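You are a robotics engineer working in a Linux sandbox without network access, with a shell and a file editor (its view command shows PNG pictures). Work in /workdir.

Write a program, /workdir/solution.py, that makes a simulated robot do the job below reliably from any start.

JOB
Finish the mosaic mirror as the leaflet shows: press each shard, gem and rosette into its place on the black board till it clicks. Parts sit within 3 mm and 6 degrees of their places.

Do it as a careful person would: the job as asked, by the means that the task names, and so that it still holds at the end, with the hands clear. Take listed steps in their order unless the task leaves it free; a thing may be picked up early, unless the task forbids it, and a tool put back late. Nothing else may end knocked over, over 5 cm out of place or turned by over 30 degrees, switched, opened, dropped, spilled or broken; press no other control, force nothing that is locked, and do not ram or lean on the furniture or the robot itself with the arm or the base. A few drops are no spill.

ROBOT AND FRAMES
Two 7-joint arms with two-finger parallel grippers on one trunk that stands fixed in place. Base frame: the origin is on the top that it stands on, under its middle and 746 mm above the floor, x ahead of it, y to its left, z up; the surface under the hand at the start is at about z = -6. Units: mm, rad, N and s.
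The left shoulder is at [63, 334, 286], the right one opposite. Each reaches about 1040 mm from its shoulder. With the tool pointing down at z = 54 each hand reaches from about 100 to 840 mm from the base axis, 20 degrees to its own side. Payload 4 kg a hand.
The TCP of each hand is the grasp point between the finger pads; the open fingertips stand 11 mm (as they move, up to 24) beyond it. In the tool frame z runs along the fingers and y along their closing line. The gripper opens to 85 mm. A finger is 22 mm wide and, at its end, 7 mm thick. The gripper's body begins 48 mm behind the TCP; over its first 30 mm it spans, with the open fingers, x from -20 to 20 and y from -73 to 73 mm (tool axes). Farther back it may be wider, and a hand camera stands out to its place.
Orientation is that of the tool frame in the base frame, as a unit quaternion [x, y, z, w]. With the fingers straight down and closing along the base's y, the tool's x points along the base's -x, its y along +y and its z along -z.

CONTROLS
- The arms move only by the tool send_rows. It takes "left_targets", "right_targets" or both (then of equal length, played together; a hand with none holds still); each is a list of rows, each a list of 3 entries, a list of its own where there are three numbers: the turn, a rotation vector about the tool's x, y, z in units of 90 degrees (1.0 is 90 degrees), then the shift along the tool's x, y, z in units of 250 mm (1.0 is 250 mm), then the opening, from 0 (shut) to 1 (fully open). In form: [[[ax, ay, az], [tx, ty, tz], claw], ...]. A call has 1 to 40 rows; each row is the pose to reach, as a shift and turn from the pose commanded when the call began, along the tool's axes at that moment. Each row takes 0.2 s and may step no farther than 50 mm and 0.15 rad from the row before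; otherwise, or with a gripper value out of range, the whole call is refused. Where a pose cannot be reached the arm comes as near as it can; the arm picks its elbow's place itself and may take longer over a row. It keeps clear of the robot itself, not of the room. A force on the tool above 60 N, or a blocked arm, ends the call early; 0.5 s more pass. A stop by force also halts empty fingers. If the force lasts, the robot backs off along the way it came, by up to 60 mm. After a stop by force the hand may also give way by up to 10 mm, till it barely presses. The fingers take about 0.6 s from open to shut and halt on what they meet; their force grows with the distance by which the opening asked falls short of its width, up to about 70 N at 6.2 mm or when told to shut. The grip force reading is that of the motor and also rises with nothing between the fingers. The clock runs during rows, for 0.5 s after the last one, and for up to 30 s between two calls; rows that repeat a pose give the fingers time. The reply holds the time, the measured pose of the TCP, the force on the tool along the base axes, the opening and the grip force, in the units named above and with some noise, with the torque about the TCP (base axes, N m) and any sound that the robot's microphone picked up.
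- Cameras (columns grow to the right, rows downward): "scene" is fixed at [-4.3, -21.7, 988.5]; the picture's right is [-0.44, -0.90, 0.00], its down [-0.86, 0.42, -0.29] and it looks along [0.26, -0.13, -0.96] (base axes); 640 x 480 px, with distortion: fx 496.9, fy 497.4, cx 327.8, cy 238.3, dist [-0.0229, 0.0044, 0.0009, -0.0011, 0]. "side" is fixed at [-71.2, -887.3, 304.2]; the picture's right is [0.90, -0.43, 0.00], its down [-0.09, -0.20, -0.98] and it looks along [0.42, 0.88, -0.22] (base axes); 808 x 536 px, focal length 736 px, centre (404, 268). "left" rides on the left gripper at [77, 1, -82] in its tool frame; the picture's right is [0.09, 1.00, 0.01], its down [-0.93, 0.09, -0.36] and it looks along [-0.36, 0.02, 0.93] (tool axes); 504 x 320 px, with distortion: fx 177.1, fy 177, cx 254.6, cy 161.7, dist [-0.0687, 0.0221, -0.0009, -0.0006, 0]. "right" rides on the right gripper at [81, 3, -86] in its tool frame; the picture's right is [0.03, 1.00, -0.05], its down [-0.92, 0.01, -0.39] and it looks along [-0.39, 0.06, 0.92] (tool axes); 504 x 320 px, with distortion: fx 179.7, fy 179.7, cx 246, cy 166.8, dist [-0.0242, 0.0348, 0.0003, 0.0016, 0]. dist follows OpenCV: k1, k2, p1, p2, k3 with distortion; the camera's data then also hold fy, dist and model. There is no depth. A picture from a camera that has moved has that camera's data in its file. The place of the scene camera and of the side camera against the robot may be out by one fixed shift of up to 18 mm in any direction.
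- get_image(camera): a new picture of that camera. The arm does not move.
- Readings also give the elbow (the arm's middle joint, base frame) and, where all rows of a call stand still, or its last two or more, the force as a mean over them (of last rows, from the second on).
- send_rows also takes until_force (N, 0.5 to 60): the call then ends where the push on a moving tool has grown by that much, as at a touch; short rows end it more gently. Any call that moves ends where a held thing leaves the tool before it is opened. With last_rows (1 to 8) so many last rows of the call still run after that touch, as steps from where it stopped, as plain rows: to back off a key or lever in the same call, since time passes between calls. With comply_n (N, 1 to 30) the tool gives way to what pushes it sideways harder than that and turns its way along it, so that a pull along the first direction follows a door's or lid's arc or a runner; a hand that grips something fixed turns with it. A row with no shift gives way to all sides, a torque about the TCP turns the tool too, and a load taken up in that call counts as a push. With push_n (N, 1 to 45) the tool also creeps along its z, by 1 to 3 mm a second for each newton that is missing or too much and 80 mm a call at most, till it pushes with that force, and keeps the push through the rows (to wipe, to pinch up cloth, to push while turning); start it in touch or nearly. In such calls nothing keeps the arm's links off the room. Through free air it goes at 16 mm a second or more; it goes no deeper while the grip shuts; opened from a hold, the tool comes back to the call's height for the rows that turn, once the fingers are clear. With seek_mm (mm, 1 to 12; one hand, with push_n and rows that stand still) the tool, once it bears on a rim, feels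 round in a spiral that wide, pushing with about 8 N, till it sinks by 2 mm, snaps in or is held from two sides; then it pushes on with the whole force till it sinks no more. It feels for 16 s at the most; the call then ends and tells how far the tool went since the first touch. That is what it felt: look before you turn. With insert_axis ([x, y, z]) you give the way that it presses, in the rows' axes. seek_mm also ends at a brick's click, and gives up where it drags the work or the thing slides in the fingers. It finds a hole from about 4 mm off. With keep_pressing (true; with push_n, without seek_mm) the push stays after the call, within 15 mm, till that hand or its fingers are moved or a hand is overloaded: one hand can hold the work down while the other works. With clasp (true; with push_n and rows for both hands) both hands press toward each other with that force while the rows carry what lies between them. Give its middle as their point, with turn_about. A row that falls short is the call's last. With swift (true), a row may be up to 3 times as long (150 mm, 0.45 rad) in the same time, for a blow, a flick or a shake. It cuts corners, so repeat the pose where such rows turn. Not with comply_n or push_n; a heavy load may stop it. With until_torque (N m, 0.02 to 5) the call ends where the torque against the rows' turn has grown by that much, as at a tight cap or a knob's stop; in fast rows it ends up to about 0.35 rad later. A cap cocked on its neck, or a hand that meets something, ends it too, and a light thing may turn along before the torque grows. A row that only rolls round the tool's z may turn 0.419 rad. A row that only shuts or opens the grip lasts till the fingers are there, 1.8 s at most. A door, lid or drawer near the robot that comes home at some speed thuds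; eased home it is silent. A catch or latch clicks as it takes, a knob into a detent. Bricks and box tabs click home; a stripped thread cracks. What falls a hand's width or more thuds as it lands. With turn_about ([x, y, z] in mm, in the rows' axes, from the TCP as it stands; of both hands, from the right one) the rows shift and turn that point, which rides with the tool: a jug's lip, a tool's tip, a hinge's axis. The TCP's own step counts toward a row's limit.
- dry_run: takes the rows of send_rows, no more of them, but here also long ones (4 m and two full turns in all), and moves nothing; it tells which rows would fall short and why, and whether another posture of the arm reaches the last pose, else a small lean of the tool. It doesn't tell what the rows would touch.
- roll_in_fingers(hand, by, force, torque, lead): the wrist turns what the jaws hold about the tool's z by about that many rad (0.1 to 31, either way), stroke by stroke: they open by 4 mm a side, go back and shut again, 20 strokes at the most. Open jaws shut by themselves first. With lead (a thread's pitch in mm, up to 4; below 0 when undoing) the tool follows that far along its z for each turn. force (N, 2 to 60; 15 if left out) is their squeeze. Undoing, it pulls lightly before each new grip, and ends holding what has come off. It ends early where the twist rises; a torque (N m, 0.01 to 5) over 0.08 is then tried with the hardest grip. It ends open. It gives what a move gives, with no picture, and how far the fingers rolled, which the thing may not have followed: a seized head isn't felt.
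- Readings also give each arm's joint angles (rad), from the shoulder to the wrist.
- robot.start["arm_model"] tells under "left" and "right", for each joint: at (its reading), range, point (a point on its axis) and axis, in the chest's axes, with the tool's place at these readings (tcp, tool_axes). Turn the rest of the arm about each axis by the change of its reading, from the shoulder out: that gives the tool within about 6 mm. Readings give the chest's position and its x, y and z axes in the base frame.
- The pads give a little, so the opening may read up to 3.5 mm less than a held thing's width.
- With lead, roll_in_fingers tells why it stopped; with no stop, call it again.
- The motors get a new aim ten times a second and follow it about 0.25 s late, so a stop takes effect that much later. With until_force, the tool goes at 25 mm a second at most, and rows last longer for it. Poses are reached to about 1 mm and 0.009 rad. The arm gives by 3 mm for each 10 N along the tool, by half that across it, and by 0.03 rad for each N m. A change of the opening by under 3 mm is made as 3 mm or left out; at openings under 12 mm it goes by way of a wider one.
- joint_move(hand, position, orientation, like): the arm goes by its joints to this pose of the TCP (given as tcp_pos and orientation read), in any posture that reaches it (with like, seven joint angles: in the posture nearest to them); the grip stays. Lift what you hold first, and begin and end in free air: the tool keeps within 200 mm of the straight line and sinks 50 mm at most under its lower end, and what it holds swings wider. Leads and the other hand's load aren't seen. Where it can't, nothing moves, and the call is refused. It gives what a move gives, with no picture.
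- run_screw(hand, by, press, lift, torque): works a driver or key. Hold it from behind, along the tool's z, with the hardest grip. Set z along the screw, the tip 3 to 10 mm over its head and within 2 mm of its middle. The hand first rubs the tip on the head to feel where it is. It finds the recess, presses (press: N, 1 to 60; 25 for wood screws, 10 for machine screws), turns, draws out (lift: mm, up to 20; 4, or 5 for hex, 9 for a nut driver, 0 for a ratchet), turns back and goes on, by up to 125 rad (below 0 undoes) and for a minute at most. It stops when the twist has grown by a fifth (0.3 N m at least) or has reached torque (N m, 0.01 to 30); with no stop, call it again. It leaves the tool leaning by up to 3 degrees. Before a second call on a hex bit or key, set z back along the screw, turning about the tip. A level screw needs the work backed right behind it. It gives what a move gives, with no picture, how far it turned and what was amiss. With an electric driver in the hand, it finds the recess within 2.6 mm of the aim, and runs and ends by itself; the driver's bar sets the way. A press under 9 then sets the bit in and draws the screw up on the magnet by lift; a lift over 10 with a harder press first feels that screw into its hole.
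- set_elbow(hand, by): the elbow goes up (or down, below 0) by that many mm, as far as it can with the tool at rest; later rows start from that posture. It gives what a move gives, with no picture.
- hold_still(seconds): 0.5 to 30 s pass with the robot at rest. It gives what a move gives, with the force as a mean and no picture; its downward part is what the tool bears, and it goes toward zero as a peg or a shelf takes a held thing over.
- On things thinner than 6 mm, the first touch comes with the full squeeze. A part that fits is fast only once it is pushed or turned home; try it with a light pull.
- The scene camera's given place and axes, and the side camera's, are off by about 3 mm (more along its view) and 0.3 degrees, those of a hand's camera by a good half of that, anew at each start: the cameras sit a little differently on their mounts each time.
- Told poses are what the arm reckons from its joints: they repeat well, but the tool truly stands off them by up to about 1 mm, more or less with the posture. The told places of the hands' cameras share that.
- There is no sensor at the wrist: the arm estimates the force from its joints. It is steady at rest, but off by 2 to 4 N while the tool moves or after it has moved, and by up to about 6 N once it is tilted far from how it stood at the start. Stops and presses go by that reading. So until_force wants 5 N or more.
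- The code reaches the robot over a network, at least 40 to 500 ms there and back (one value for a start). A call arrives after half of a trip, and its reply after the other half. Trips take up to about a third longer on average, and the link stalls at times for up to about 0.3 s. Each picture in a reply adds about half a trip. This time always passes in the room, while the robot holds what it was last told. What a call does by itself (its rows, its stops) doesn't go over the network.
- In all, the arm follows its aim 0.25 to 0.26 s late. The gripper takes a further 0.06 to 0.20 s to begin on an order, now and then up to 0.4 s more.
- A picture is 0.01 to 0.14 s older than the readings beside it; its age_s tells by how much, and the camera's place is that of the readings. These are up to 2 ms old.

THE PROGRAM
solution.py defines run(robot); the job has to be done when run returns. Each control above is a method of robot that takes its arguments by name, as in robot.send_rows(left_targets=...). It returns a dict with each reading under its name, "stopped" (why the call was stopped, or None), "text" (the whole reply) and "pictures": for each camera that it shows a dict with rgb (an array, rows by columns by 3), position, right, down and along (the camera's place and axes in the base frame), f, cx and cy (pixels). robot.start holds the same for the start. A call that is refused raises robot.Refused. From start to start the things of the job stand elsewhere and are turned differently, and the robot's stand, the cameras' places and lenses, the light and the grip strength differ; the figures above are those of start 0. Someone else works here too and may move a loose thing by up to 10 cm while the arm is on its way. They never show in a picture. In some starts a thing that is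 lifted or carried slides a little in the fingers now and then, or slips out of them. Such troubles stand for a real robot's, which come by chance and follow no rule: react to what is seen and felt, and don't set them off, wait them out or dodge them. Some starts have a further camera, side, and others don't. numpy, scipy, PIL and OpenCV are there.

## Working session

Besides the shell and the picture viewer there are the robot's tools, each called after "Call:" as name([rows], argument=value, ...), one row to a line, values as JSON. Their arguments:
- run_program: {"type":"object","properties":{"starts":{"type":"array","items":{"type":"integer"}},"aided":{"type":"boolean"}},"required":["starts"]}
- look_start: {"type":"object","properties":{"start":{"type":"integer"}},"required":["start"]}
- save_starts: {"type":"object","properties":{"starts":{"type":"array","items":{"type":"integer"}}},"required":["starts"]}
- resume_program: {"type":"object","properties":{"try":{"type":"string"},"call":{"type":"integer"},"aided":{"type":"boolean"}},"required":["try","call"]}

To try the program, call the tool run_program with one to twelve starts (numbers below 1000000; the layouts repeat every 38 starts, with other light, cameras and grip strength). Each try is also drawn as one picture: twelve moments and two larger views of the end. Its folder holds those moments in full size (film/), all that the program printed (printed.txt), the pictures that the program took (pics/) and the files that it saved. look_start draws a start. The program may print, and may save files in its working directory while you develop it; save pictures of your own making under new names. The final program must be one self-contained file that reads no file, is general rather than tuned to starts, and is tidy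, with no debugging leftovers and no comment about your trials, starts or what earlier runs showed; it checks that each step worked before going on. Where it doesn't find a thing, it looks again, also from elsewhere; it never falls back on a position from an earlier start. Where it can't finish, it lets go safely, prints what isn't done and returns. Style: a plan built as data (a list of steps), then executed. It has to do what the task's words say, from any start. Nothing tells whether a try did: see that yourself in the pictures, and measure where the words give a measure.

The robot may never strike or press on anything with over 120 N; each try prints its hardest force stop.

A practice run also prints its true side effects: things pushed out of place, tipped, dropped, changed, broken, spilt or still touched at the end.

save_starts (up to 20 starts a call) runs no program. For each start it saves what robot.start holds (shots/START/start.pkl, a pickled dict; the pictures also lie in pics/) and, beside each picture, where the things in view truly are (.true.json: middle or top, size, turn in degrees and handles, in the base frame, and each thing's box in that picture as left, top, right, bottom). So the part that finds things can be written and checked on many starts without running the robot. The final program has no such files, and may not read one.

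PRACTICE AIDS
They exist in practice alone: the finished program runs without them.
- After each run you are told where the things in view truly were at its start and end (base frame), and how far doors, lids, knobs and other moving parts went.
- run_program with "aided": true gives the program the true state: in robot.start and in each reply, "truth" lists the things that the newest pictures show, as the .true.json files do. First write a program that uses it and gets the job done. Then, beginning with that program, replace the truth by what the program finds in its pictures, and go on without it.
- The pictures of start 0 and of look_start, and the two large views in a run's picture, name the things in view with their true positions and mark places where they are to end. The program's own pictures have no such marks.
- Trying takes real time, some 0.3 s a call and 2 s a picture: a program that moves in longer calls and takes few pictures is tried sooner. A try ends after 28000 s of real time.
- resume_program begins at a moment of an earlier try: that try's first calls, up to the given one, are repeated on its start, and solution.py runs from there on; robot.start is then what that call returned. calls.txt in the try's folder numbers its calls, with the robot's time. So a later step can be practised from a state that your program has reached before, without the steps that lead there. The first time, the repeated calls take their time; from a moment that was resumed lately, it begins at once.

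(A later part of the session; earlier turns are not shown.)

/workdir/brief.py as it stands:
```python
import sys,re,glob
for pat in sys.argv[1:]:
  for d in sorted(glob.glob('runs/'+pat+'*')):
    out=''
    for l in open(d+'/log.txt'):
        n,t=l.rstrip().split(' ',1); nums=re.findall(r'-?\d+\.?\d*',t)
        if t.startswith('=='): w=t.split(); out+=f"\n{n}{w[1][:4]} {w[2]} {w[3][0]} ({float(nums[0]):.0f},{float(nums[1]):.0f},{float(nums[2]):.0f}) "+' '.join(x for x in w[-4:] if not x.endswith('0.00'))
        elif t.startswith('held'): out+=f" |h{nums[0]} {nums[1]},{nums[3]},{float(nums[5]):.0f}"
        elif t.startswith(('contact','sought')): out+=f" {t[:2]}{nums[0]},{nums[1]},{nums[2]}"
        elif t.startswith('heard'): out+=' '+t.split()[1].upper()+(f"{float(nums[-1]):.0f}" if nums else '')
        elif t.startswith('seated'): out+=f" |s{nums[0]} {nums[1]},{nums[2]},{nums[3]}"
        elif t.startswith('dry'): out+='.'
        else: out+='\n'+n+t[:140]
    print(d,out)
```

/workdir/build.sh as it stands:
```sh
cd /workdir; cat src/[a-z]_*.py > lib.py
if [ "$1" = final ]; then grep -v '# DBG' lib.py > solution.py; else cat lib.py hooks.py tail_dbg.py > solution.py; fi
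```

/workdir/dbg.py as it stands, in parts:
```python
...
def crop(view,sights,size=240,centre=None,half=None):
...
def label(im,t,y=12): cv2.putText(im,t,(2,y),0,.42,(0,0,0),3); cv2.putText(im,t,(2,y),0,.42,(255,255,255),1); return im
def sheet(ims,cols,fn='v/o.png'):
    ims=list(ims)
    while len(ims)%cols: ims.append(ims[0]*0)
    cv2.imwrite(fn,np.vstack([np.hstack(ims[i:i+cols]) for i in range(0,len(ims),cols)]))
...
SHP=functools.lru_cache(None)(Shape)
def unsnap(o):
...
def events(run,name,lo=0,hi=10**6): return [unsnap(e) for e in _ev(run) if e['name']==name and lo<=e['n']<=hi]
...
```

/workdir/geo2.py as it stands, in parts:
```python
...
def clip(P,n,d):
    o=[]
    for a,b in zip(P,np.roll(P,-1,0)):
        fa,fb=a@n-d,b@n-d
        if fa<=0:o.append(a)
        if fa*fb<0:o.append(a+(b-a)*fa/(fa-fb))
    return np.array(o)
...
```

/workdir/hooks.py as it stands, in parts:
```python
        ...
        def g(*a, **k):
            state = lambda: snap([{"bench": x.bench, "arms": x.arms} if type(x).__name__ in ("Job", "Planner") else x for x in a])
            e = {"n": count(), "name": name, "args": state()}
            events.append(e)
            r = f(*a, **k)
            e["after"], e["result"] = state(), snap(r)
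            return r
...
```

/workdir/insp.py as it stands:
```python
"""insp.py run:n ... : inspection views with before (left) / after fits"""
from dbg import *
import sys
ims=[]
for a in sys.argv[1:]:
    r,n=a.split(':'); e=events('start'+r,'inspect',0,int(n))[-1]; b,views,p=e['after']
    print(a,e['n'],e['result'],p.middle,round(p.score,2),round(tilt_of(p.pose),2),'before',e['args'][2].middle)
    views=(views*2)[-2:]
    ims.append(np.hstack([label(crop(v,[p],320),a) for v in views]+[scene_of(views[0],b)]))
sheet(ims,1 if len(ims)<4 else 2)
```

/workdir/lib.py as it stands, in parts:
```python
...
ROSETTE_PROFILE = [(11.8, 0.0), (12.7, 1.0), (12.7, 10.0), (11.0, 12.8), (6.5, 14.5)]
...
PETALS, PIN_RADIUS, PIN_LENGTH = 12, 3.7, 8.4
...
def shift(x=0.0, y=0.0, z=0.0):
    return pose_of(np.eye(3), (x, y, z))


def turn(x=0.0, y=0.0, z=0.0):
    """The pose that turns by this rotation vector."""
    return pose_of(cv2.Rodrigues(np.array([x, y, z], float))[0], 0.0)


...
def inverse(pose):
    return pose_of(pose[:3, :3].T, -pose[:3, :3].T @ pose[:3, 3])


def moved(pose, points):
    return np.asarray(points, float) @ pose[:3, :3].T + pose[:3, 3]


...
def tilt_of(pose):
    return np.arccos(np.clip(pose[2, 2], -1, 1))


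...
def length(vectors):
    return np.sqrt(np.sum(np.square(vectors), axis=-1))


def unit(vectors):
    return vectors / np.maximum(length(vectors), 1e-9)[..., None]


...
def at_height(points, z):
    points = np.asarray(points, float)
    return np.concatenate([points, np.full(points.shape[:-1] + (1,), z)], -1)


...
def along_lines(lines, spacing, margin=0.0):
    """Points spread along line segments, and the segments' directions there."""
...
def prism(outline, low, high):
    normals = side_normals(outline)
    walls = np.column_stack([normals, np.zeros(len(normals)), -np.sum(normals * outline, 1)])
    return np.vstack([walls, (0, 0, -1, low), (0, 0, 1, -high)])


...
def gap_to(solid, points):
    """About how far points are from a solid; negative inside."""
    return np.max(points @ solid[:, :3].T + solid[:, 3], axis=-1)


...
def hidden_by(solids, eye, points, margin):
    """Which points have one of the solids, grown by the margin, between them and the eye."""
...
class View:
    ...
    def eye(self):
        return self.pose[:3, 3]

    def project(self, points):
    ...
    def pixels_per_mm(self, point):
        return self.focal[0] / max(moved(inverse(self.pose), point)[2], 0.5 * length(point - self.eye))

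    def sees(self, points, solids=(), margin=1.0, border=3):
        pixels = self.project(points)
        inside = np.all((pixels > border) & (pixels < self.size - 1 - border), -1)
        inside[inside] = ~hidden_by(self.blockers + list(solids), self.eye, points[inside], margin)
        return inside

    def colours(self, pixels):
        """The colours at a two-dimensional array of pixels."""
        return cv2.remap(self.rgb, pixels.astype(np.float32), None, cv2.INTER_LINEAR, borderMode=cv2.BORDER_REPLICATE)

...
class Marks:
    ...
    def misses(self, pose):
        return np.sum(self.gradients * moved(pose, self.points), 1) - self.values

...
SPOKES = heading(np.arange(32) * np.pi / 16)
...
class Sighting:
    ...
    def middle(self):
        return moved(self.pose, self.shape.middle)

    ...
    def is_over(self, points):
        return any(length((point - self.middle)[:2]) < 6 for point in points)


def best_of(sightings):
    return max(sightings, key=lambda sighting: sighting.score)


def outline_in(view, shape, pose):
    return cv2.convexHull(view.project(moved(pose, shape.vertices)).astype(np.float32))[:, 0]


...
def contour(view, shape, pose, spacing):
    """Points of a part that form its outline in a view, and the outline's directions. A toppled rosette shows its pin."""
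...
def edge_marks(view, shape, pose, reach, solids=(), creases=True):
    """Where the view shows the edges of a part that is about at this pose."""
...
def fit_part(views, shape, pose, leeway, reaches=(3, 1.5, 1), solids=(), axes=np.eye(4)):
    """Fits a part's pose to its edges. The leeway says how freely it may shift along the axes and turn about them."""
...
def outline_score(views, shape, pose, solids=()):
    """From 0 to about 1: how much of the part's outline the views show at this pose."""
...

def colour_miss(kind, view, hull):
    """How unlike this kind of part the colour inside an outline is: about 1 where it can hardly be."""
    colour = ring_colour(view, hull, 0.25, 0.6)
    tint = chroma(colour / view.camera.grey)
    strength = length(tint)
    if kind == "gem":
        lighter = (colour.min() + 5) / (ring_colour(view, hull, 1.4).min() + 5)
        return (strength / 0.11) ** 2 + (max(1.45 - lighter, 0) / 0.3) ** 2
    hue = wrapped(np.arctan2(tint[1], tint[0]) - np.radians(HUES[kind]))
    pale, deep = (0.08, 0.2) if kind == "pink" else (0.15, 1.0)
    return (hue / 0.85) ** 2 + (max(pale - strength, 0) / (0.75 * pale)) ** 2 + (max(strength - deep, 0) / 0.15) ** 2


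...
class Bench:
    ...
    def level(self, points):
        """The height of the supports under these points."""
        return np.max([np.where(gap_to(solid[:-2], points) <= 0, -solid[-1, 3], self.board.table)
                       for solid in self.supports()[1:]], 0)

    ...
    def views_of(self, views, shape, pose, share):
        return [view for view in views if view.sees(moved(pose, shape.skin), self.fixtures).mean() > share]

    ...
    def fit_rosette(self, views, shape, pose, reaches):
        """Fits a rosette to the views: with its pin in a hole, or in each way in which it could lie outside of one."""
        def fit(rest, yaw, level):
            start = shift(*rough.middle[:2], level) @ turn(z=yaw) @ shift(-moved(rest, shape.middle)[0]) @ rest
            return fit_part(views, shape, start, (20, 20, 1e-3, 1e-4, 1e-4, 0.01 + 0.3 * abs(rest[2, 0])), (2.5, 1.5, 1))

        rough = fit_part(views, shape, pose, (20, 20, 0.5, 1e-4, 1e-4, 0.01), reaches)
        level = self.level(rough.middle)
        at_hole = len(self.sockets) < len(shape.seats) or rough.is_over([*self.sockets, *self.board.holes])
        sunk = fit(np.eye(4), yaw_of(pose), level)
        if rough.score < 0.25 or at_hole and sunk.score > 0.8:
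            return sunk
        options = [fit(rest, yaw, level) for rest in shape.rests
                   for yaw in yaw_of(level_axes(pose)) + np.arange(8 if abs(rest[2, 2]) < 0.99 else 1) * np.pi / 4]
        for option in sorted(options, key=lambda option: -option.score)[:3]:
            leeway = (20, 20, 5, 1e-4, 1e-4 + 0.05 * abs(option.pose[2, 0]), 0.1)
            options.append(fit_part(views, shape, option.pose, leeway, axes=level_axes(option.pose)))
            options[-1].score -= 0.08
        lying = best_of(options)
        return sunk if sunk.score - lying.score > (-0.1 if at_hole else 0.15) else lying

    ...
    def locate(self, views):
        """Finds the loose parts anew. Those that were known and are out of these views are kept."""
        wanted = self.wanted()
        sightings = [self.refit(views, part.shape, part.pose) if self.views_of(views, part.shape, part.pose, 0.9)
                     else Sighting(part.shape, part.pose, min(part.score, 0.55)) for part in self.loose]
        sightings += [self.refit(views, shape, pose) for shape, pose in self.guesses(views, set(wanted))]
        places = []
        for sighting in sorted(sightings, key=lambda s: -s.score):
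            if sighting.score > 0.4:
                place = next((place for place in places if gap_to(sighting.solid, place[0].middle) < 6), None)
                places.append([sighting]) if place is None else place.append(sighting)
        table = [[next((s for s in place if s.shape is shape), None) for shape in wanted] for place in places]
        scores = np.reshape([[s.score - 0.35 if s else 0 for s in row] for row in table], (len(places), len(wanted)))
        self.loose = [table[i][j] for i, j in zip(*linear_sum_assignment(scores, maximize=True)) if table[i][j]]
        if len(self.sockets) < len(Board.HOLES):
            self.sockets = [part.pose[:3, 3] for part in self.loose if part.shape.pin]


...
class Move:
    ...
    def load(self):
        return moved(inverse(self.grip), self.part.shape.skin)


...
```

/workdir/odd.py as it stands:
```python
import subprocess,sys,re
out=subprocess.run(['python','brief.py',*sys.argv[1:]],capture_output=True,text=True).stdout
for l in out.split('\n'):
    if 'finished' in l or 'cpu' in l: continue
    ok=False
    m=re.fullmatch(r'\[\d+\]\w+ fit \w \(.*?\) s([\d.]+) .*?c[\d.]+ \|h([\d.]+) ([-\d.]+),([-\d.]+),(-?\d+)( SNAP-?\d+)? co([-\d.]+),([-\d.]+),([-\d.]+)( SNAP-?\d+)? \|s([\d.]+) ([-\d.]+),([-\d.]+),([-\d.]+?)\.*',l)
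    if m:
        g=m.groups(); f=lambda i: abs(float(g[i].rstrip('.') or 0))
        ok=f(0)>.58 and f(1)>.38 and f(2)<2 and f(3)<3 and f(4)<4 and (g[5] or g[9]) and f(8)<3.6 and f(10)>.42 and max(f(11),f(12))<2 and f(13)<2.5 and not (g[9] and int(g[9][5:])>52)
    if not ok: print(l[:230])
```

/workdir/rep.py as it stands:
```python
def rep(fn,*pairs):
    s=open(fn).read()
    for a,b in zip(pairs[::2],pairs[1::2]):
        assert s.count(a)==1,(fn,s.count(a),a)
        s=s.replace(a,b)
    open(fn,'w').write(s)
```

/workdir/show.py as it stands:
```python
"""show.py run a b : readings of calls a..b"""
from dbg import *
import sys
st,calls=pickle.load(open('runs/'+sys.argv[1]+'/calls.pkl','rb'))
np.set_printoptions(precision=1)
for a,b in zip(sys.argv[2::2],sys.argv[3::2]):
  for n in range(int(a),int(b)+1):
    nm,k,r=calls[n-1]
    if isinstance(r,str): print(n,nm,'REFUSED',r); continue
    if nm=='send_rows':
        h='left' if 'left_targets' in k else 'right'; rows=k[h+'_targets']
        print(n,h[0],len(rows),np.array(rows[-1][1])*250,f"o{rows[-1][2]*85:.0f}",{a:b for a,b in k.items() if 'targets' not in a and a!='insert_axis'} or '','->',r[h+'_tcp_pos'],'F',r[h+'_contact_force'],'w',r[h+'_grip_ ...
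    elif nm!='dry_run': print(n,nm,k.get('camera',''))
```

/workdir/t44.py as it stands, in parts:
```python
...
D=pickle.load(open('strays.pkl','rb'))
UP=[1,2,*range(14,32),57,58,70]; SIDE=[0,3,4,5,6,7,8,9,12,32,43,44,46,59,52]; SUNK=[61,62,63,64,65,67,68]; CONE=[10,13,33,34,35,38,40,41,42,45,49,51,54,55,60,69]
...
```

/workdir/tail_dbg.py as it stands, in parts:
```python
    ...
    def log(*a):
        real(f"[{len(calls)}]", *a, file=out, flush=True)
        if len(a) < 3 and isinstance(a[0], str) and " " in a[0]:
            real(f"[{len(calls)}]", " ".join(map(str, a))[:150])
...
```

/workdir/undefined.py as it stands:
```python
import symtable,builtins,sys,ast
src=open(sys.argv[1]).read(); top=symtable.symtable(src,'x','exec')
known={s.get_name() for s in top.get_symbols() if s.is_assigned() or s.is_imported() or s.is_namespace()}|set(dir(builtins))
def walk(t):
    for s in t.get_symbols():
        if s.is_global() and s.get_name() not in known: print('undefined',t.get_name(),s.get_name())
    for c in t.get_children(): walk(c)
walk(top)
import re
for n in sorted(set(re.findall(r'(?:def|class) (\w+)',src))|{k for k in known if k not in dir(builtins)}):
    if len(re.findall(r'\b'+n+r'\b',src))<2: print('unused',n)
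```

```bash
cd /workdir; cat > t45.py <<'E'
"""precompute candidate poses per stray case, for score experiments"""
import os; os.environ['OMP_NUM_THREADS']=os.environ['OPENBLAS_NUM_THREADS']='1'
from t44 import *
def cands(k):
    run,n,e=D[k]; b,views,p=unsnap(e['after']); sh=SHP('rosette',p.shape.scale); level=b.level(p.middle)
    views=b.views_of(views,sh,p.pose,.6); out=[]
    for name,rest in [('sunk',np.eye(4))]+list(zip(('pin','cone','side','up'),sh.rests)):
        for yaw in np.arange(8 if abs(rest[2,2])<.99 else 1)*np.pi/4:
            start=shift(*p.middle[:2],level)@turn(z=yaw)@shift(-moved(rest,sh.middle)[0])@rest
            out.append((name,fit_part(views,sh,start,(20,20,1e-3,1e-4,1e-4,.01+.3*abs(rest[2,0])),(4,2.5,1.5,1)).pose))
    return out
if __name__=='__main__':
    with multiprocessing.Pool(2) as P: R=P.map(cands,range(len(D)))
    pickle.dump(R,open('cands.pkl','wb'))
E
python t45.py; cat > t46.py <<'E'
from t44 import *
C=pickle.load(open('cands.pkl','rb'))
ims=[]
for k in map(int,sys.argv[2:]):
    b,views,p=unsnap(D[k][2]['after']); sh=SHP('rosette',p.shape.scale); views=b.views_of(views,sh,p.pose,.6)
    P=max((P for n,P in C[k] if n==sys.argv[1]),key=lambda P:outline_score(views,sh,P))
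    for v in views:
        c,h=v.project(p.middle),22*v.pixels_per_mm(p.middle); im=crop(v,[],200,c,h)
        for u in (v.project(moved(P,contour(v,sh,P,2.)[0]))-c)*100/h+100: cv2.circle(im,np.round(u).astype(int),1,(255,255,0),-1)
        ims.append(label(im,f'{k} {outline_score([v],sh,P):.2f} z{v.pixels_per_mm(p.middle):.1f}'))
sheet(ims,7)
E
python t46.py up 1 2 14 17 18 20 21 22 25 27 30 31 57 58 70
```

```text
(no output)
```

View /workdir/v/o.png

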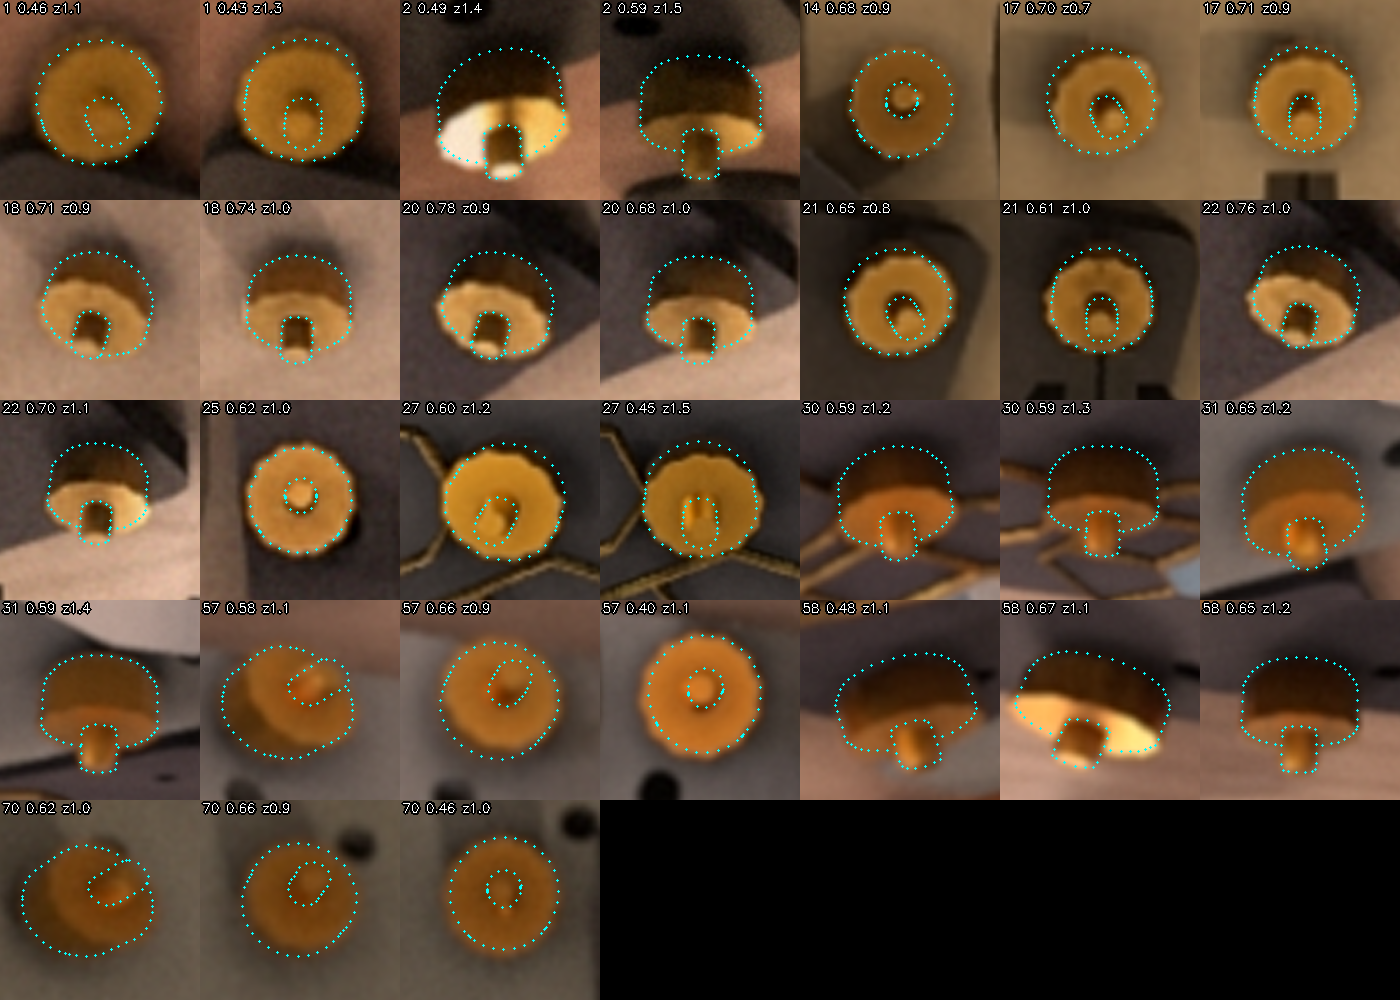

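```bash
cd /workdir; cat > t47.py <<'E'
from t44 import *
C=pickle.load(open('cands.pkl','rb'))
def shading(view,sh,pose,edge=1.5):
    prof=np.array([(0,-PIN_LENGTH),(PIN_RADIUS,-PIN_LENGTH),(PIN_RADIUS,0),*ROSETTE_PROFILE,(0,15)])*sh.scale
    pts,dirs=along_lines(list(zip(prof,prof[1:])),1.5)
    def spun(a): return np.concatenate([a[:,None,:1]*SPOKES,np.broadcast_to(a[:,None,1:],(len(a),32,1))],-1).reshape(-1,3)
    P,N=spun(pts),spun(dirs[:,::-1]*(1,-1)); eye=moved(inverse(pose),view.eye); W=moved(pose,P); u=view.project(W)
    w=length(P[:,:2])*np.maximum(np.sum(N*unit(eye-P),1),0)*~hidden_by([sh.pin_solid],eye,P,-.3)*((P[:,2]>=0)|~hidden_by([sh.solid],eye,P,0))*view.sees(W)
    w*=gap_to(prism(outline_in(view,sh,pose),-9,9),at_height(u,0))<-edge
    y=np.log(view.colours(u[None])[0].mean(1)+10)
    if w.sum()<=0: return 0,1e-9,0
    w/=w.sum(); y=y-w@y; A=(N-w@N); c=np.linalg.solve(A.T@(A*w[:,None])+.003*np.eye(3),A.T@(w*y))
    return w@(y-A@c)**2,w@y**2,0
def oscore(views,sh,pose,bloom,nopin,sig=.7):
    shown,count=0,0
    for v in views:
        m=edge_marks(v,sh,pose,1.2,(),False); mi=m.misses(pose); keep=np.ones(len(mi),bool)
        if nopin: keep=gap_to(prism(outline_in(v,sh,pose),-9,9),at_height(v.project(moved(pose,m.points)),0))>-.5
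        G=np.column_stack([m.gradients,np.full(len(mi),bloom)])[keep]; mi=mi[keep]; W=m.weights[keep]
        wg=G*(W/(1+mi**2))[:,None]; mi=mi-G@np.linalg.solve(wg.T@G+2*np.eye(4),wg.T@mi)
        shown+=np.sum(W*np.exp(-.5*(mi/sig)**2)); count+=len(mi)
    return shown/max(.85*count,15)
def feats(k):
    b,views,p=unsnap(D[k][2]['after']); sh=SHP('rosette',p.shape.scale); views=b.views_of(views,sh,p.pose,.6)
    return [(n,[oscore(views,sh,P,*a) for a in ((0,0),(0,1),(.3,1),(1,1))],np.array([shading(v,sh,P) for v in views])) for n,P in C[k]]
if __name__=='__main__':
    with multiprocessing.Pool(2) as P: F=P.map(feats,range(len(D)))
    pickle.dump(F,open('feats.pkl','wb'))
E
python t47.py; cat > t48.py <<'E'
from t44 import *
F=pickle.load(open('feats.pkl','rb'))
for j in range(4):
  for w in (0,.2,.4,.8,100):
    out=[]
    for name,L in (('up',UP),('side',SIDE),('sunk',SUNK),('cone',CONE)):
        best=lambda k:max(F[k],key=lambda f:f[1][j]+w*np.mean((f[2][:,1]-f[2][:,0])/(f[2][:,1]+1e-3)))[0]
        wr=[f'{k}{best(k)[0]}' for k in L if best(k)!=name]
        out.append(f'{name} {len(wr)}'+(':'+','.join(wr) if len(wr)<7 else ''))
    print(j,w,' | '.join(out))
E
python t48.py
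```

```text
0 0 up 18 | side 6:3c,4c,5c,6c,7c,8c | sunk 0: | cone 1:60p
0 0.2 up 17 | side 6:3c,4c,5c,6c,7c,8c | sunk 0: | cone 2:40s,41p
0 0.4 up 16 | side 5:3c,4c,6c,7c,8c | sunk 0: | cone 3:34s,40s,41p
0 0.8 up 15 | side 3:3c,6c,7c | sunk 0: | cone 3:34s,40s,41p
0 100 up 15 | side 1:44s | sunk 3:65c,67c,68c | cone 9
1 0 up 18 | side 3:4c,6c,7c | sunk 1:63u | cone 1:60p
1 0.2 up 12 | side 2:6c,7c | sunk 0: | cone 2:40s,41p
1 0.4 up 11 | side 3:3c,6c,7c | sunk 0: | cone 3:34s,40s,41p
1 0.8 up 9 | side 3:3c,6c,7c | sunk 0: | cone 3:34s,40s,41p
1 100 up 15 | side 1:44s | sunk 3:65c,67c,68c | cone 9
2 0 up 16 | side 3:4c,6c,7c | sunk 1:63u | cone 0:
2 0.2 up 11 | side 3:4c,6c,7c | sunk 0: | cone 2:40s,41p
2 0.4 up 10 | side 3:3c,6c,7c | sunk 0: | cone 2:40s,41p
2 0.8 up 7 | side 3:3c,6c,7c | sunk 0: | cone 3:34s,40s,41p
2 100 up 15 | side 1:44s | sunk 3:65c,67c,68c | cone 9
3 0 up 14 | side 4:4c,5c,6c,7c | sunk 1:63u | cone 1:33s
3 0.2 up 10 | side 3:4c,6c,7c | sunk 0: | cone 2:40s,41p
3 0.4 up 7 | side 3:3c,6c,7c | sunk 0: | cone 2:40s,41p
3 0.8 up 7 | side 3:3c,6c,7c | sunk 0: | cone 2:40s,41p
3 100 up 15 | side 1:44s | sunk 3:65c,67c,68c | cone 9
```

```bash
cd /workdir; cat > t49.py <<'E'
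from t44 import *
C=pickle.load(open('cands.pkl','rb')); F=pickle.load(open('feats.pkl','rb'))
def rough(view,W):
    u=view.project(W); l=np.log(view.colours(u+np.array([(1,0),(-1,0),(0,1),(0,-1)])[:,None]*.75).mean(-1)+10)
    return np.hypot(l[0]-l[1],l[2]-l[3])[view.sees(W)]
def pinny(view,sh,pose):
    eye=moved(inverse(pose),view.eye); facing=-unit(eye)[2]
    if facing<.4: return None
    ring=at_height(np.vstack([SPOKES*r for r in (7,8.5,10)]),0)*sh.scale; ring=ring[~hidden_by([sh.pin_solid],eye,ring,1.5)]
    pin=np.vstack([at_height(SPOKES*PIN_RADIUS*sh.scale,z) for z in (0,-sh.pin/2)])
    a,b=rough(view,moved(pose,ring)),rough(view,moved(pose,pin))
    return (a.mean(),b.mean(),facing) if len(a) and len(b) else None
R={}
for k in range(len(D)):
    b,views,p=unsnap(D[k][2]['after']); sh=SHP('rosette',p.shape.scale); views=b.views_of(views,sh,p.pose,.6)
    P=C[k][-1][1]; f=[x for x in (pinny(v,sh,P) for v in views) if x]
    lab='UP' if k in UP else 'side' if k in SIDE else 'sunk' if k in SUNK else 'cone' if k in CONE else '?'
    e=np.mean([(y-x)/(x+y+.01) for x,y,_ in f]) if f else np.nan
    R.setdefault(lab,[]).append(f'{k}:{e:.2f}/{F[k][-1][1][3]-max(g[1][3] for g in F[k][:-1]):.2f}')
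for l in R: print(l,' '.join(R[l]))
E
python t49.py
```

```text
side 0:-0.26/-0.18 3:0.19/-0.11 4:0.19/-0.22 5:0.16/-0.10 6:0.09/-0.07 7:0.19/-0.07 8:0.14/-0.12 9:-0.42/-0.06 12:-0.59/-0.16 32:-0.00/-0.26 43:-0.16/-0.07 44:-0.24/-0.35 46:-0.30/-0.20 52:-0.11/-0.21 59:-0.28/-0.32
UP 1:0.36/-0.14 2:0.73/0.03 14:0.74/-0.03 15:0.61/0.03 16:0.69/-0.05 17:0.70/0.02 18:0.82/-0.06 19:0.72/-0.01 20:0.76/-0.02 21:0.69/-0.09 22:0.77/-0.01 23:0.62/0.02 24:0.70/-0.03 25:0.64/-0.08 26:0.55/-0.01 27:0.66/-0.08 28:0.51/-0.06 29:0.44/-0.06 30:0.59/0.00 31:0.60/0.11 57:0.49/0.04 58:nan/0.19 70:0.37/0.06
cone 10:-0.38/-0.02 13:-0.30/-0.22 33:-0.17/-0.40 34:-0.20/-0.16 35:0.06/-0.07 38:nan/-0.37 40:-0.10/-0.27 41:-0.26/-0.14 42:-0.05/-0.18 45:-0.07/-0.17 49:-0.33/-0.29 51:-0.23/-0.11 54:-0.06/-0.38 55:-0.15/-0.22 60:-0.02/-0.12 69:-0.27/-0.16
? 11:-0.56/-0.27 36:0.05/-0.03 37:0.21/-0.23 39:-0.29/-0.29 47:0.06/-0.06 48:0.10/-0.13 50:-0.24/-0.01 53:-0.18/-0.42 56:-0.41/-0.43 66:-0.39/-0.44
sunk 61:-0.27/-0.32 62:-0.31/-0.22 63:-0.11/0.07 64:-0.03/-0.22 65:-0.14/-0.21 67:-0.18/-0.08 68:-0.33/-0.00
```

```bash
cd /workdir; grep -n "pin_shows" src/*.py; python - <<'E'
from rep import rep
rep('src/c_parts.py','''def colour_miss(''','''def pin_shows(views, rosette):
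    """From -1 to 1: how much the pin stands out from a plain underside, in the views that face it."""
    shape, pose, ratings = rosette.shape, rosette.pose, []
    pin = np.vstack([at_height(SPOKES * PIN_RADIUS * shape.scale, z) for z in (0, -shape.pin / 2)])
    underside = at_height(np.vstack([SPOKES * radius * shape.scale for radius in (7, 8.5, 10)]), 0)

    def roughness(view, points):
        steps = 0.75 * SPOKES[::8, None]
        light = np.log(view.colours(view.project(moved(pose, points)) + steps).mean(-1) + 10)
        return np.average(np.hypot(*light[:2] - light[2:]), weights=view.sees(moved(pose, points)) + 1e-6)

    for view in views:
        eye = moved(inverse(pose), view.eye)
        if unit(eye)[2] < -0.4:
            inner, outer = roughness(view, pin), roughness(view, underside[~hidden_by([shape.pin_solid], eye, underside, 1.5)])
            ratings.append((inner - 1.5 * outer) / (inner + 1.5 * outer + 0.01))
    return np.mean(ratings or 0.0)


def colour_miss(''')
rep('src/e_room.py','''        lying = best_of(options)
''','''        for option in options:
            if tilt_of(option.pose) > 3:
                option.score *= 1 + np.clip(3 * pin_shows(views, option), -0.3, 0.7)
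        lying = best_of(options)
''','''            if sighting.score > 0.4:
''','''            done = [moved(self.board.pose @ seat, shape.middle) for shape, seat in self.board.seated if shape is sighting.shape]
            if sighting.score > 0.4 and not sighting.is_over(done):
''')
E
sh build.sh; python undefined.py lib.py; python t44.py
```

```text
up 23 mean 1.05 wrong [(28, 'pin')]
side 15 mean 0.67 wrong [(3, 'cone'), (4, 'cone'), (5, 'cone'), (6, 'cone'), (7, 'cone'), (8, 'cone')]
sunk 7 mean 0.76 wrong [(64, 'cone'), (65, 'cone'), (67, 'cone'), (68, 'cone')]
cone 16 mean 0.75 wrong [(10, 'pin'), (60, 'pin')]
```

View /workdir/v/o.png

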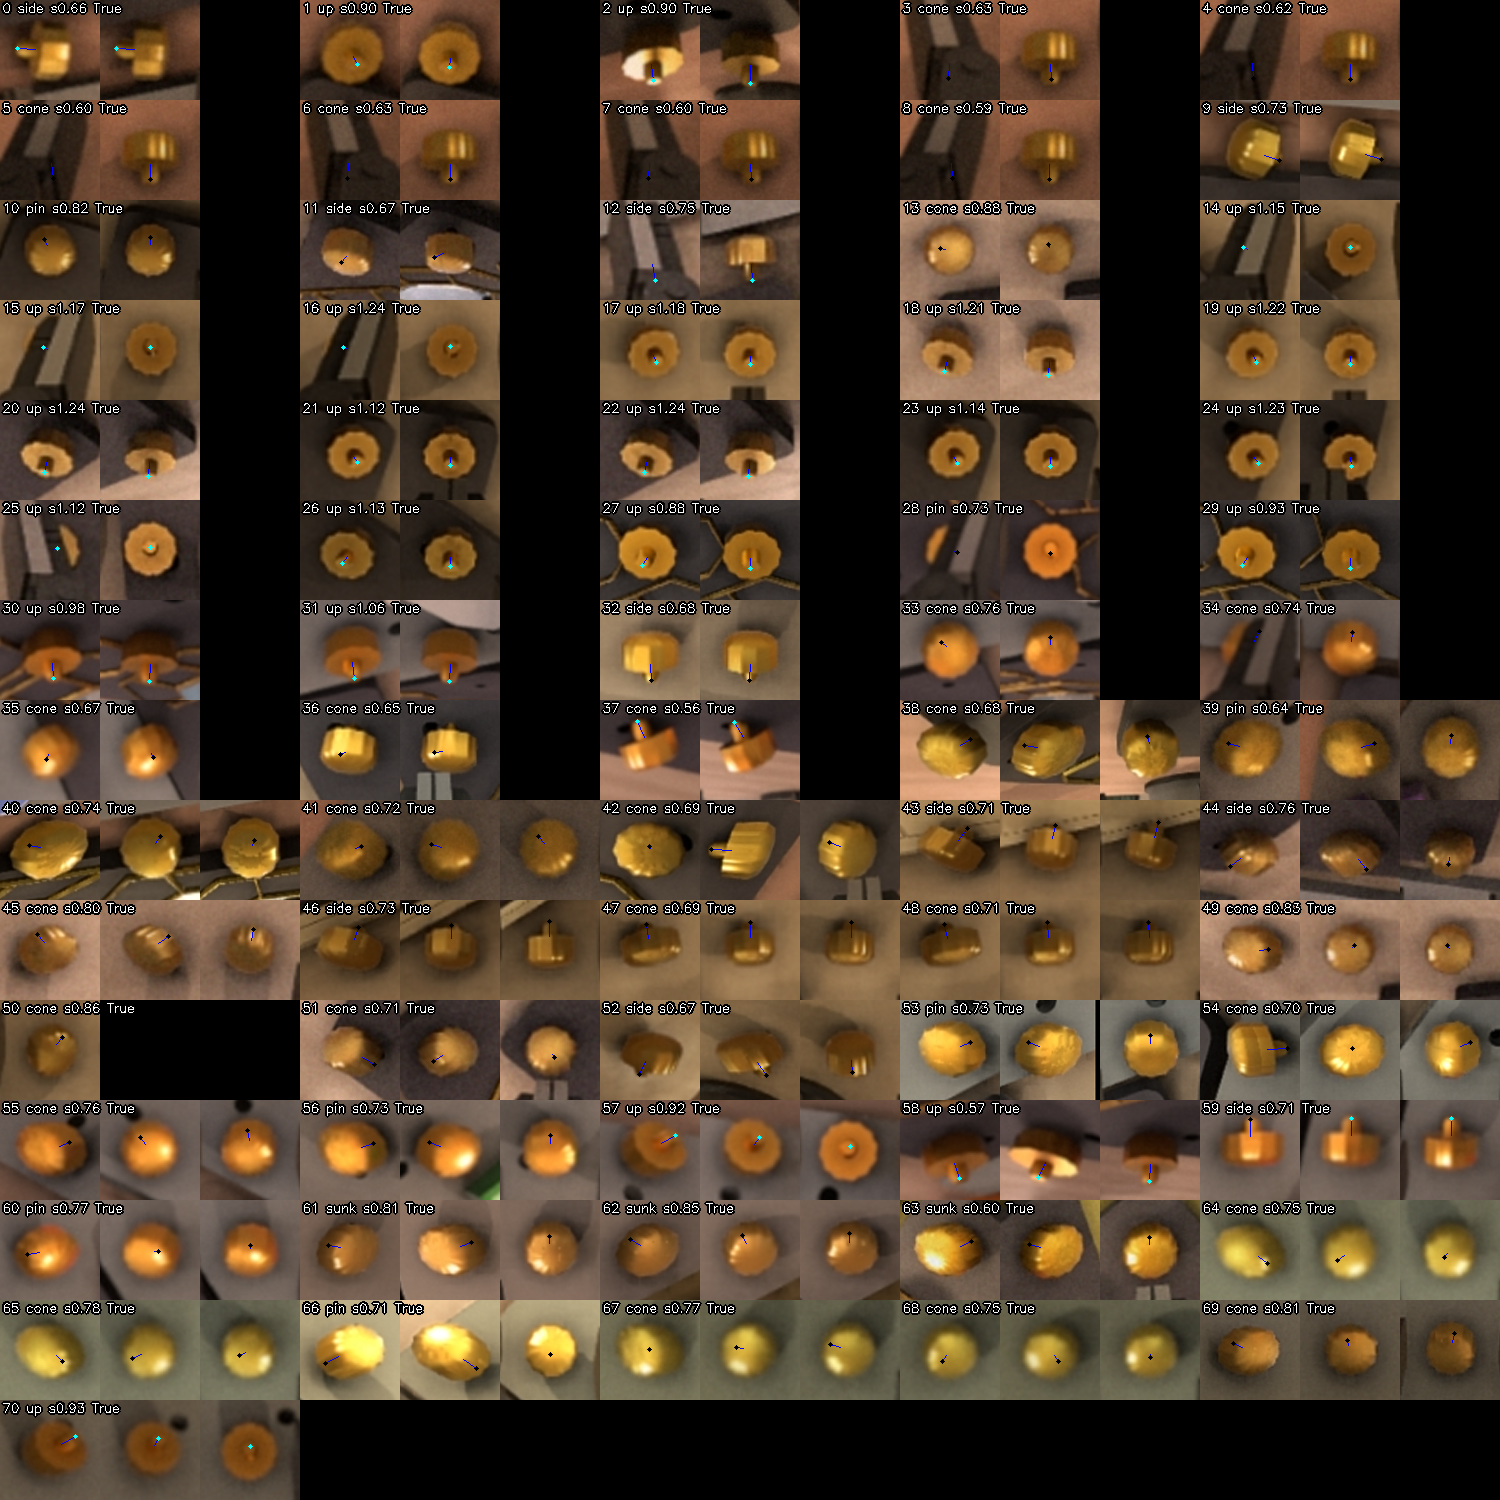

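```bash
cd /workdir; cat > t50.py <<'E'
import os; os.environ['OMP_NUM_THREADS']=os.environ['OPENBLAS_NUM_THREADS']='1'
from dbg import *
import multiprocessing
def one(d):
    out=[]; first=True
    for e in pickle.load(open(d+'/events.pkl','rb')):
        todo=[]
        if e['name']=='inspect' and e['args'][2]['shape']['kind']=='rosette' and e['result'] and len(e['args'][1])<3:
            b,views,p=unsnap(e['after']); todo=[p]
        elif e['name']=='locate' and first:
            first=False; b,views=unsnap(e['after']); todo=[p for p in b.loose if p.shape.pin]
        for p in todo:
            sh=p.shape; V=sorted(b.views_of(views,sh,p.pose,.6),key=lambda v:length(v.eye-p.middle))[:4]
            if not V: continue
            up=fit_part(V,sh,shift(*p.middle[:2],b.level(p.middle))@sh.rests[3],(20,20,1e-3,1e-4,1e-4,.01),(2.5,1.5,1))
            s=pin_shows(V,up); out.append((up.score*(1+np.clip(3*s,-.3,.7))-p.score,s,d[5:],e['n'],e['name']))
    return out
if __name__=='__main__':
    with multiprocessing.Pool(2) as P: R=sum(P.map(one,[d for d in sorted(glob.glob('runs/01[789]*')+glob.glob('runs/02*'))]),[])
    print(len(R))
    for r in sorted(R)[::-1][:8]: print(round(r[0],2),round(r[1],2),*r[2:])
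E
timeout 570 python t50.py
```

```text
396
-0.29 -0.32 019_start617095 340 inspect
-0.35 -0.16 021_start955465 391 inspect
-0.35 -0.19 020_start588219 356 inspect
-0.36 -0.39 019_start78740 400 inspect
-0.36 -0.36 024_start467408 339 inspect
-0.37 -0.33 021_start607683 440 inspect
-0.37 -0.34 021_start117064 464 inspect
-0.37 -0.37 019_start947735 553 inspect
```

```bash
cd /workdir; sh build.sh; grep -c exp_ solution.py; grep -n "^LEAFLET =" solution.py
```

```text
0
1629:LEAFLET = [("teal", "pink", "yellow", "blue"), ("red", "green", "purple", "orange"), ("gem",) * 2, ("rosette",) * 4]
```

Call:
run_program(starts=[701988])

```text
start 701988: the program ran to its end; ended at 2935 s after 2024 calls; force stops 2, the hardest at 90 N; side effects: none; picture: runs/025_start701988/film.png
truly, at the start (base frame, mm): black mirror board middle [342.0, 45.0, 5.0], turned -83.0 degrees; blue shard middle [497.0, -231.0, 15.0], turned -45.0 degrees; yellow shard middle [271.0, 237.0, 15.0], turned 99.0 degrees; pink shard middle [394.0, -292.0, 15.0], turned -43.0 degrees; teal shard middle [300.0, -312.0, 15.0], turned -26.0 degrees; orange shard middle [197.0, -237.0, 3.0], turned -61.0 degrees; purple shard middle [349.0, 277.0, 15.0], turned 11.0 degrees; green shard middle [281.0, 361.0, 15.0], turned -7.0 degrees; red shard middle [162.0, 340.0, 11.0], turned -30.0 degrees; white gem middle [435.0, 354.0, 15.0], turned 137.0 degrees; white gem middle [354.0, -165.0, 15.0], turned -103.0 degrees; gold rosette middle [407.0, 404.0, 11.0], turned -157.0 degrees; gold rosette middle [475.0, -140.0, 11.0], turned 92.0 degrees; gold rosette middle [426.0, 257.0, 11.0], turned 144.0 degrees; gold rosette middle [493.0, -287.0, 11.0], turned -141.0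 degrees; second shard tray middle [386.0, -225.0, 2.0], turned -83.0 degrees
truly, at the end (base frame, mm): black mirror board middle [307.0, 36.0, 5.0], turned -72.0 degrees; blue shard middle [361.0, 2.0, 17.0], turned -72.0 degrees; yellow shard middle [362.0, 56.0, 17.0], turned -72.0 degrees; pink shard middle [324.0, 99.0, 17.0], turned -72.0 degrees; teal shard middle [275.0, 99.0, 17.0], turned -72.0 degrees; orange shard middle [221.0, 76.0, 21.0], turned 14.0 degrees; purple shard middle [229.0, 14.0, 17.0], turned -72.0 degrees; green shard middle [259.0, -31.0, 17.0], turned -72.0 degrees; red shard middle [320.0, -34.0, 17.0], turned -72.0 degrees; white gem middle [435.0, 354.0, 15.0], turned 137.0 degrees; white gem middle [354.0, -177.0, 15.0], turned -100.0 degrees; gold rosette middle [407.0, 404.0, 11.0], turned -157.0 degrees; gold rosette middle [472.0, -145.0, 11.0], turned 96.0 degrees; gold rosette middle [426.0, 257.0, 11.0], turned 144.0 degrees; gold rosette middle [500.0, -290.0, 11.0], turned -137.0 degrees
[119] press in the pink shard: the right arm did not get there: stopped in row 15 (right hand): the held thing left the tool; the commanded pose is now the 
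[328] press in the orange shard: the left arm did not get there: stopped in row 4 (left hand): the held thing left the tool; the commanded pose is now the m
[538] press in the orange shard: the part does not click into its seat
[745] press in the orange shard: the part does not click into its seat
[941] press in the orange shard: the part does not click into its seat
[1137] press in the orange shard: the part does not click into its seat
[1342] press in the orange shard: the part does not click into its seat
[1540] press in the orange shard: the part does not click into its seat
[1749] press in the orange shard: the part does not click into its seat
[1961] press in the orange shard: the part does not click into its seat
[2021] press in the orange shard: the right arm did not get there: stopped in row 4 (right hand): the held thing left the tool; the commanded pose is now the
[2024] Not done: press in the orange shard; press in gem 1; press in gem 2; press in rosette 1; press in rosette 2; press in rosette 3; press in rosette 4; m
```

```bash
cd /workdir; python odd.py 025 | cut -c1-170 | head -34; python odd.py 025 | cut -c1-170 | tail -8; grep -n "== orange" runs/025_start701988/log.txt | head -4 | cut -c1-40
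```

```text
runs/025_start701988 
[97]pink push l (390,-293,15) s0.92 lean0.25 c9.4
[112]pink fit r (391,-274,15) s0.93 c0.8
[119]press in the pink shard: the right arm did not get there: stopped in row 15 (right hand): the held thing left the tool; the commanded pose i
[230]red lay l (163,338,10) s0.76 tilt0.29 lean0.95 c16.1
[323]oran fit l (203,-235,3) s0.80 c0.8
[328]press in the orange shard: the left arm did not get there: stopped in row 4 (left hand): the held thing left the tool; the commanded pose is
[366]oran fit l (148,-228,3) s0.59 c3.0 |h0.36 -0.,-2.9,-0 co-0.2,0.6,9.2 |h0.41 -0.1,-0.,-0 co-0.2,-0.1,9.7 |h0.41 -0.,0.,-0 co0.4,0.9,8.8
[396]oran press l (280,96,20) s0.60 c0.0
[416]oran fit r (279,95,20) s0.65 c0.7 |h0.37 -0.2,0.,0 co1.5,1.8,12.3 |h0.42 -0.1,0.,0 co1.7,0.1,12.4 |h0.4 -0.1,0.,0 co1.7,1.4,12.4
[448]oran press l (278,91,20) s0.59 c0.0
[467]oran fit r (278,92,20) s0.63 c0.7 |h0.42 0.,0.,0 co0.2,0.8,9.5 |h0.41 0.1,-0.,0 co0.5,-0.1,5.7
[497]oran press r (280,90,20) s0.64 c0.0
[516]oran fit r (280,94,20) s0.63 c0.7 |h0.4 -0.1,0.,0 co1.2,0.6,12.7 |h0.4 -0.,0.,0 co1.3,1.1,12.6 |h0.4 -0.1,0.,0 co0.6,2.,12.
[538]press in the orange shard: the part does not click into its seat
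[576]oran fit r (276,87,20) s0.61 c0.7 |h0.37 -0.1,0.,0 co1.4,1.2,9.7 |h0.37 -0.1,0.,0 co1.5,1.3,10. |h0.36 -0.1,0.,0 co0.8,0.5,10.4
[606]oran press r (277,86,20) s0.68 c0.0
[625]oran fit r (277,87,20) s0.67 c0.7 |h0.4 -0.1,0.,0 co1.8,0.9,11.9 |h0.42 -0.1,0.,0 co3.1,1.9,10.8 |h0.41 -0.1,0.,0 co1.2,0.9,12.6
[655]oran press r (276,85,20) s0.73 c0.0
[674]oran fit r (277,86,20) s0.68 c0.7 |h0.41 -0.1,0.,0 co1.2,1.4,11. |h0.4 -0.1,0.,0 co1.8,1.5,11.9 |h0.41 -0.1,0.,0 co1.3,0.9,12.3
[704]oran press r (275,84,20) s0.74 c0.0
[723]oran fit r (275,84,20) s0.65 c0.7 |h0.41 -0.1,0.,0 co1.4,0.6,12.3 |h0.45 -0.,0.,0 co1.3,0.9,11. |h0.4 -0.,0.,0 co1.3,1.5,12.5
[745]press in the orange shard: the part does not click into its seat
[784]oran press r (273,82,20) s0.67 c0.0
[803]oran fit r (273,83,20) s0.61 c0.7 |h0.34 8.6,-0.,0 co2.3,1.6,15.3 |h0.34 -9.9,-0.,0 co1.8,0.8,11. |h0.42 0.,0.,0 co1.2,1.,10.8
[833]oran press r (272,81,20) s0.68 c0.0
[852]oran fit r (272,82,20) s0.65 c0.7 |h0.35 -0.2,0.,0 co1.,0.5,10.2 |h0.36 -0.1,0.,0 co0.9,0.9,9.8 |h0.37 -0.1,0.,0 co2.,0.6,10.1
[882]oran press r (272,80,20) s0.68 c0.0
[900]oran fit r (272,81,20) s0.69 c0.7 |h0.38 -0.1,0.,0 co2.2,0.5,12.7 |h0.39 -0.1,0.,0 co2.6,2.3,11. |h0.4 -0.2,0.,0 co2.6,1.9,11.6
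[930]oran press r (271,80,20) s0.66 c0.0
[941]press in the orange shard: the part does not click into its seat
[980]oran press r (271,82,20) s0.69 c0.0
[999]oran fit r (271,82,20) s0.65 c0.7 |h0.37 -0.2,0.,0 co0.6,1.9,11.3 |h0.39 -0.,0.,0 co0.8,1.4,11.5 |h0.39 -0.1,0.,0 co0.3,0.6,10.6
[1029]oran press r (270,79,20) s0.65 c0.0
[1884]oran fit r (247,61,20) s0.53 c0.6 |h0.28 8.,-0.,0 co0.4,0.2,6.3
[1910]oran press r (248,60,20) s0.55 c0.0
[1929]oran fit r (246,61,20) s0.50 c0.6 |h0.28 8.9,-0.1,0 co-0.1,-0.4,6.7 |h0.28 3.5,-4.3,23 |h0.4 -0.1,-5.7,-0 co1.2,-1.2,9.4 |h0.41 -0.2,-6.3,-0 co0.3,-0.4,2.2
[1961]press in the orange shard: the part does not click into its seat
[1999]oran fit r (230,31,28) s0.52 tilt0.46 lean0.19 c2.4 |h0.52 0.2,-0.,-0 co1.8,1.1,11.3 |h0.49 0.1,0.,0 co2.7,1.3,12.8 |h0.51 -1.5,-0.1,11 |h0.63 0.,0.,0
[2021]press in the orange shard: the right arm did not get there: stopped in row 4 (right hand): the held thing left the tool; the commanded pose 
[2024]Not done: press in the orange shard; press in gem 1; press in gem 2; press in rosette 1; press in rosette 2; press in rosette 3; press in ro

40:[323] == orange fit left [ 203.3 -235
42:[366] == orange fit left [ 148.4 -228
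49:[396] == orange press left [279.5  96
50:[416] == orange fit right [279.2  95.
```

```bash
cd /workdir; python insp.py 701988:323 701988:366 701988:416; python show.py 025_start701988 323 330 | cut -c1-200
```

```text
701988:323 322 True [ 203.29 -235.33    3.06] 0.8 0.0 before [ 203.44 -235.28    3.06]
701988:366 365 True [ 148.37 -228.02    3.06] 0.59 0.0 before [ 148.18 -228.47    3.06]
701988:416 415 True [279.23  95.27  19.59] 0.65 0.0 before [279.45  96.07  19.59]
325 l 6 [0.1 0.5 0.2] o48  -> [204.3, -236.3, 66.3] F [1.8, -1.3, 1.2] w 48.4 0.0  
326 l 11 [-0.7 -0.6 41.2] o48 {'until_force': 9} -> [204.9, -234.8, 25.0] F [0.7, -0.4, 1.4] w 48.4 0.1  
327 l 1 [0. 0. 0.] o0  -> [205.0, -235.4, 26.1] F [-0.1, -0.5, 0.9] w 34.1 77.7  
328 l 4 [  0.5  -0.1 -41. ] o0  -> [205.1, -235.9, 66.9] F [1.0, -0.4, -1.3] w 0.0 58.7 stopped in row 4 (left hand): the held thing left the tool; the comman 
329 l 3 [ -0.2  -0.  -28.1] o0  -> [205.1, -236.4, 94.4] F [1.0, -0.4, -0.1] w 0.0 58.7  
```

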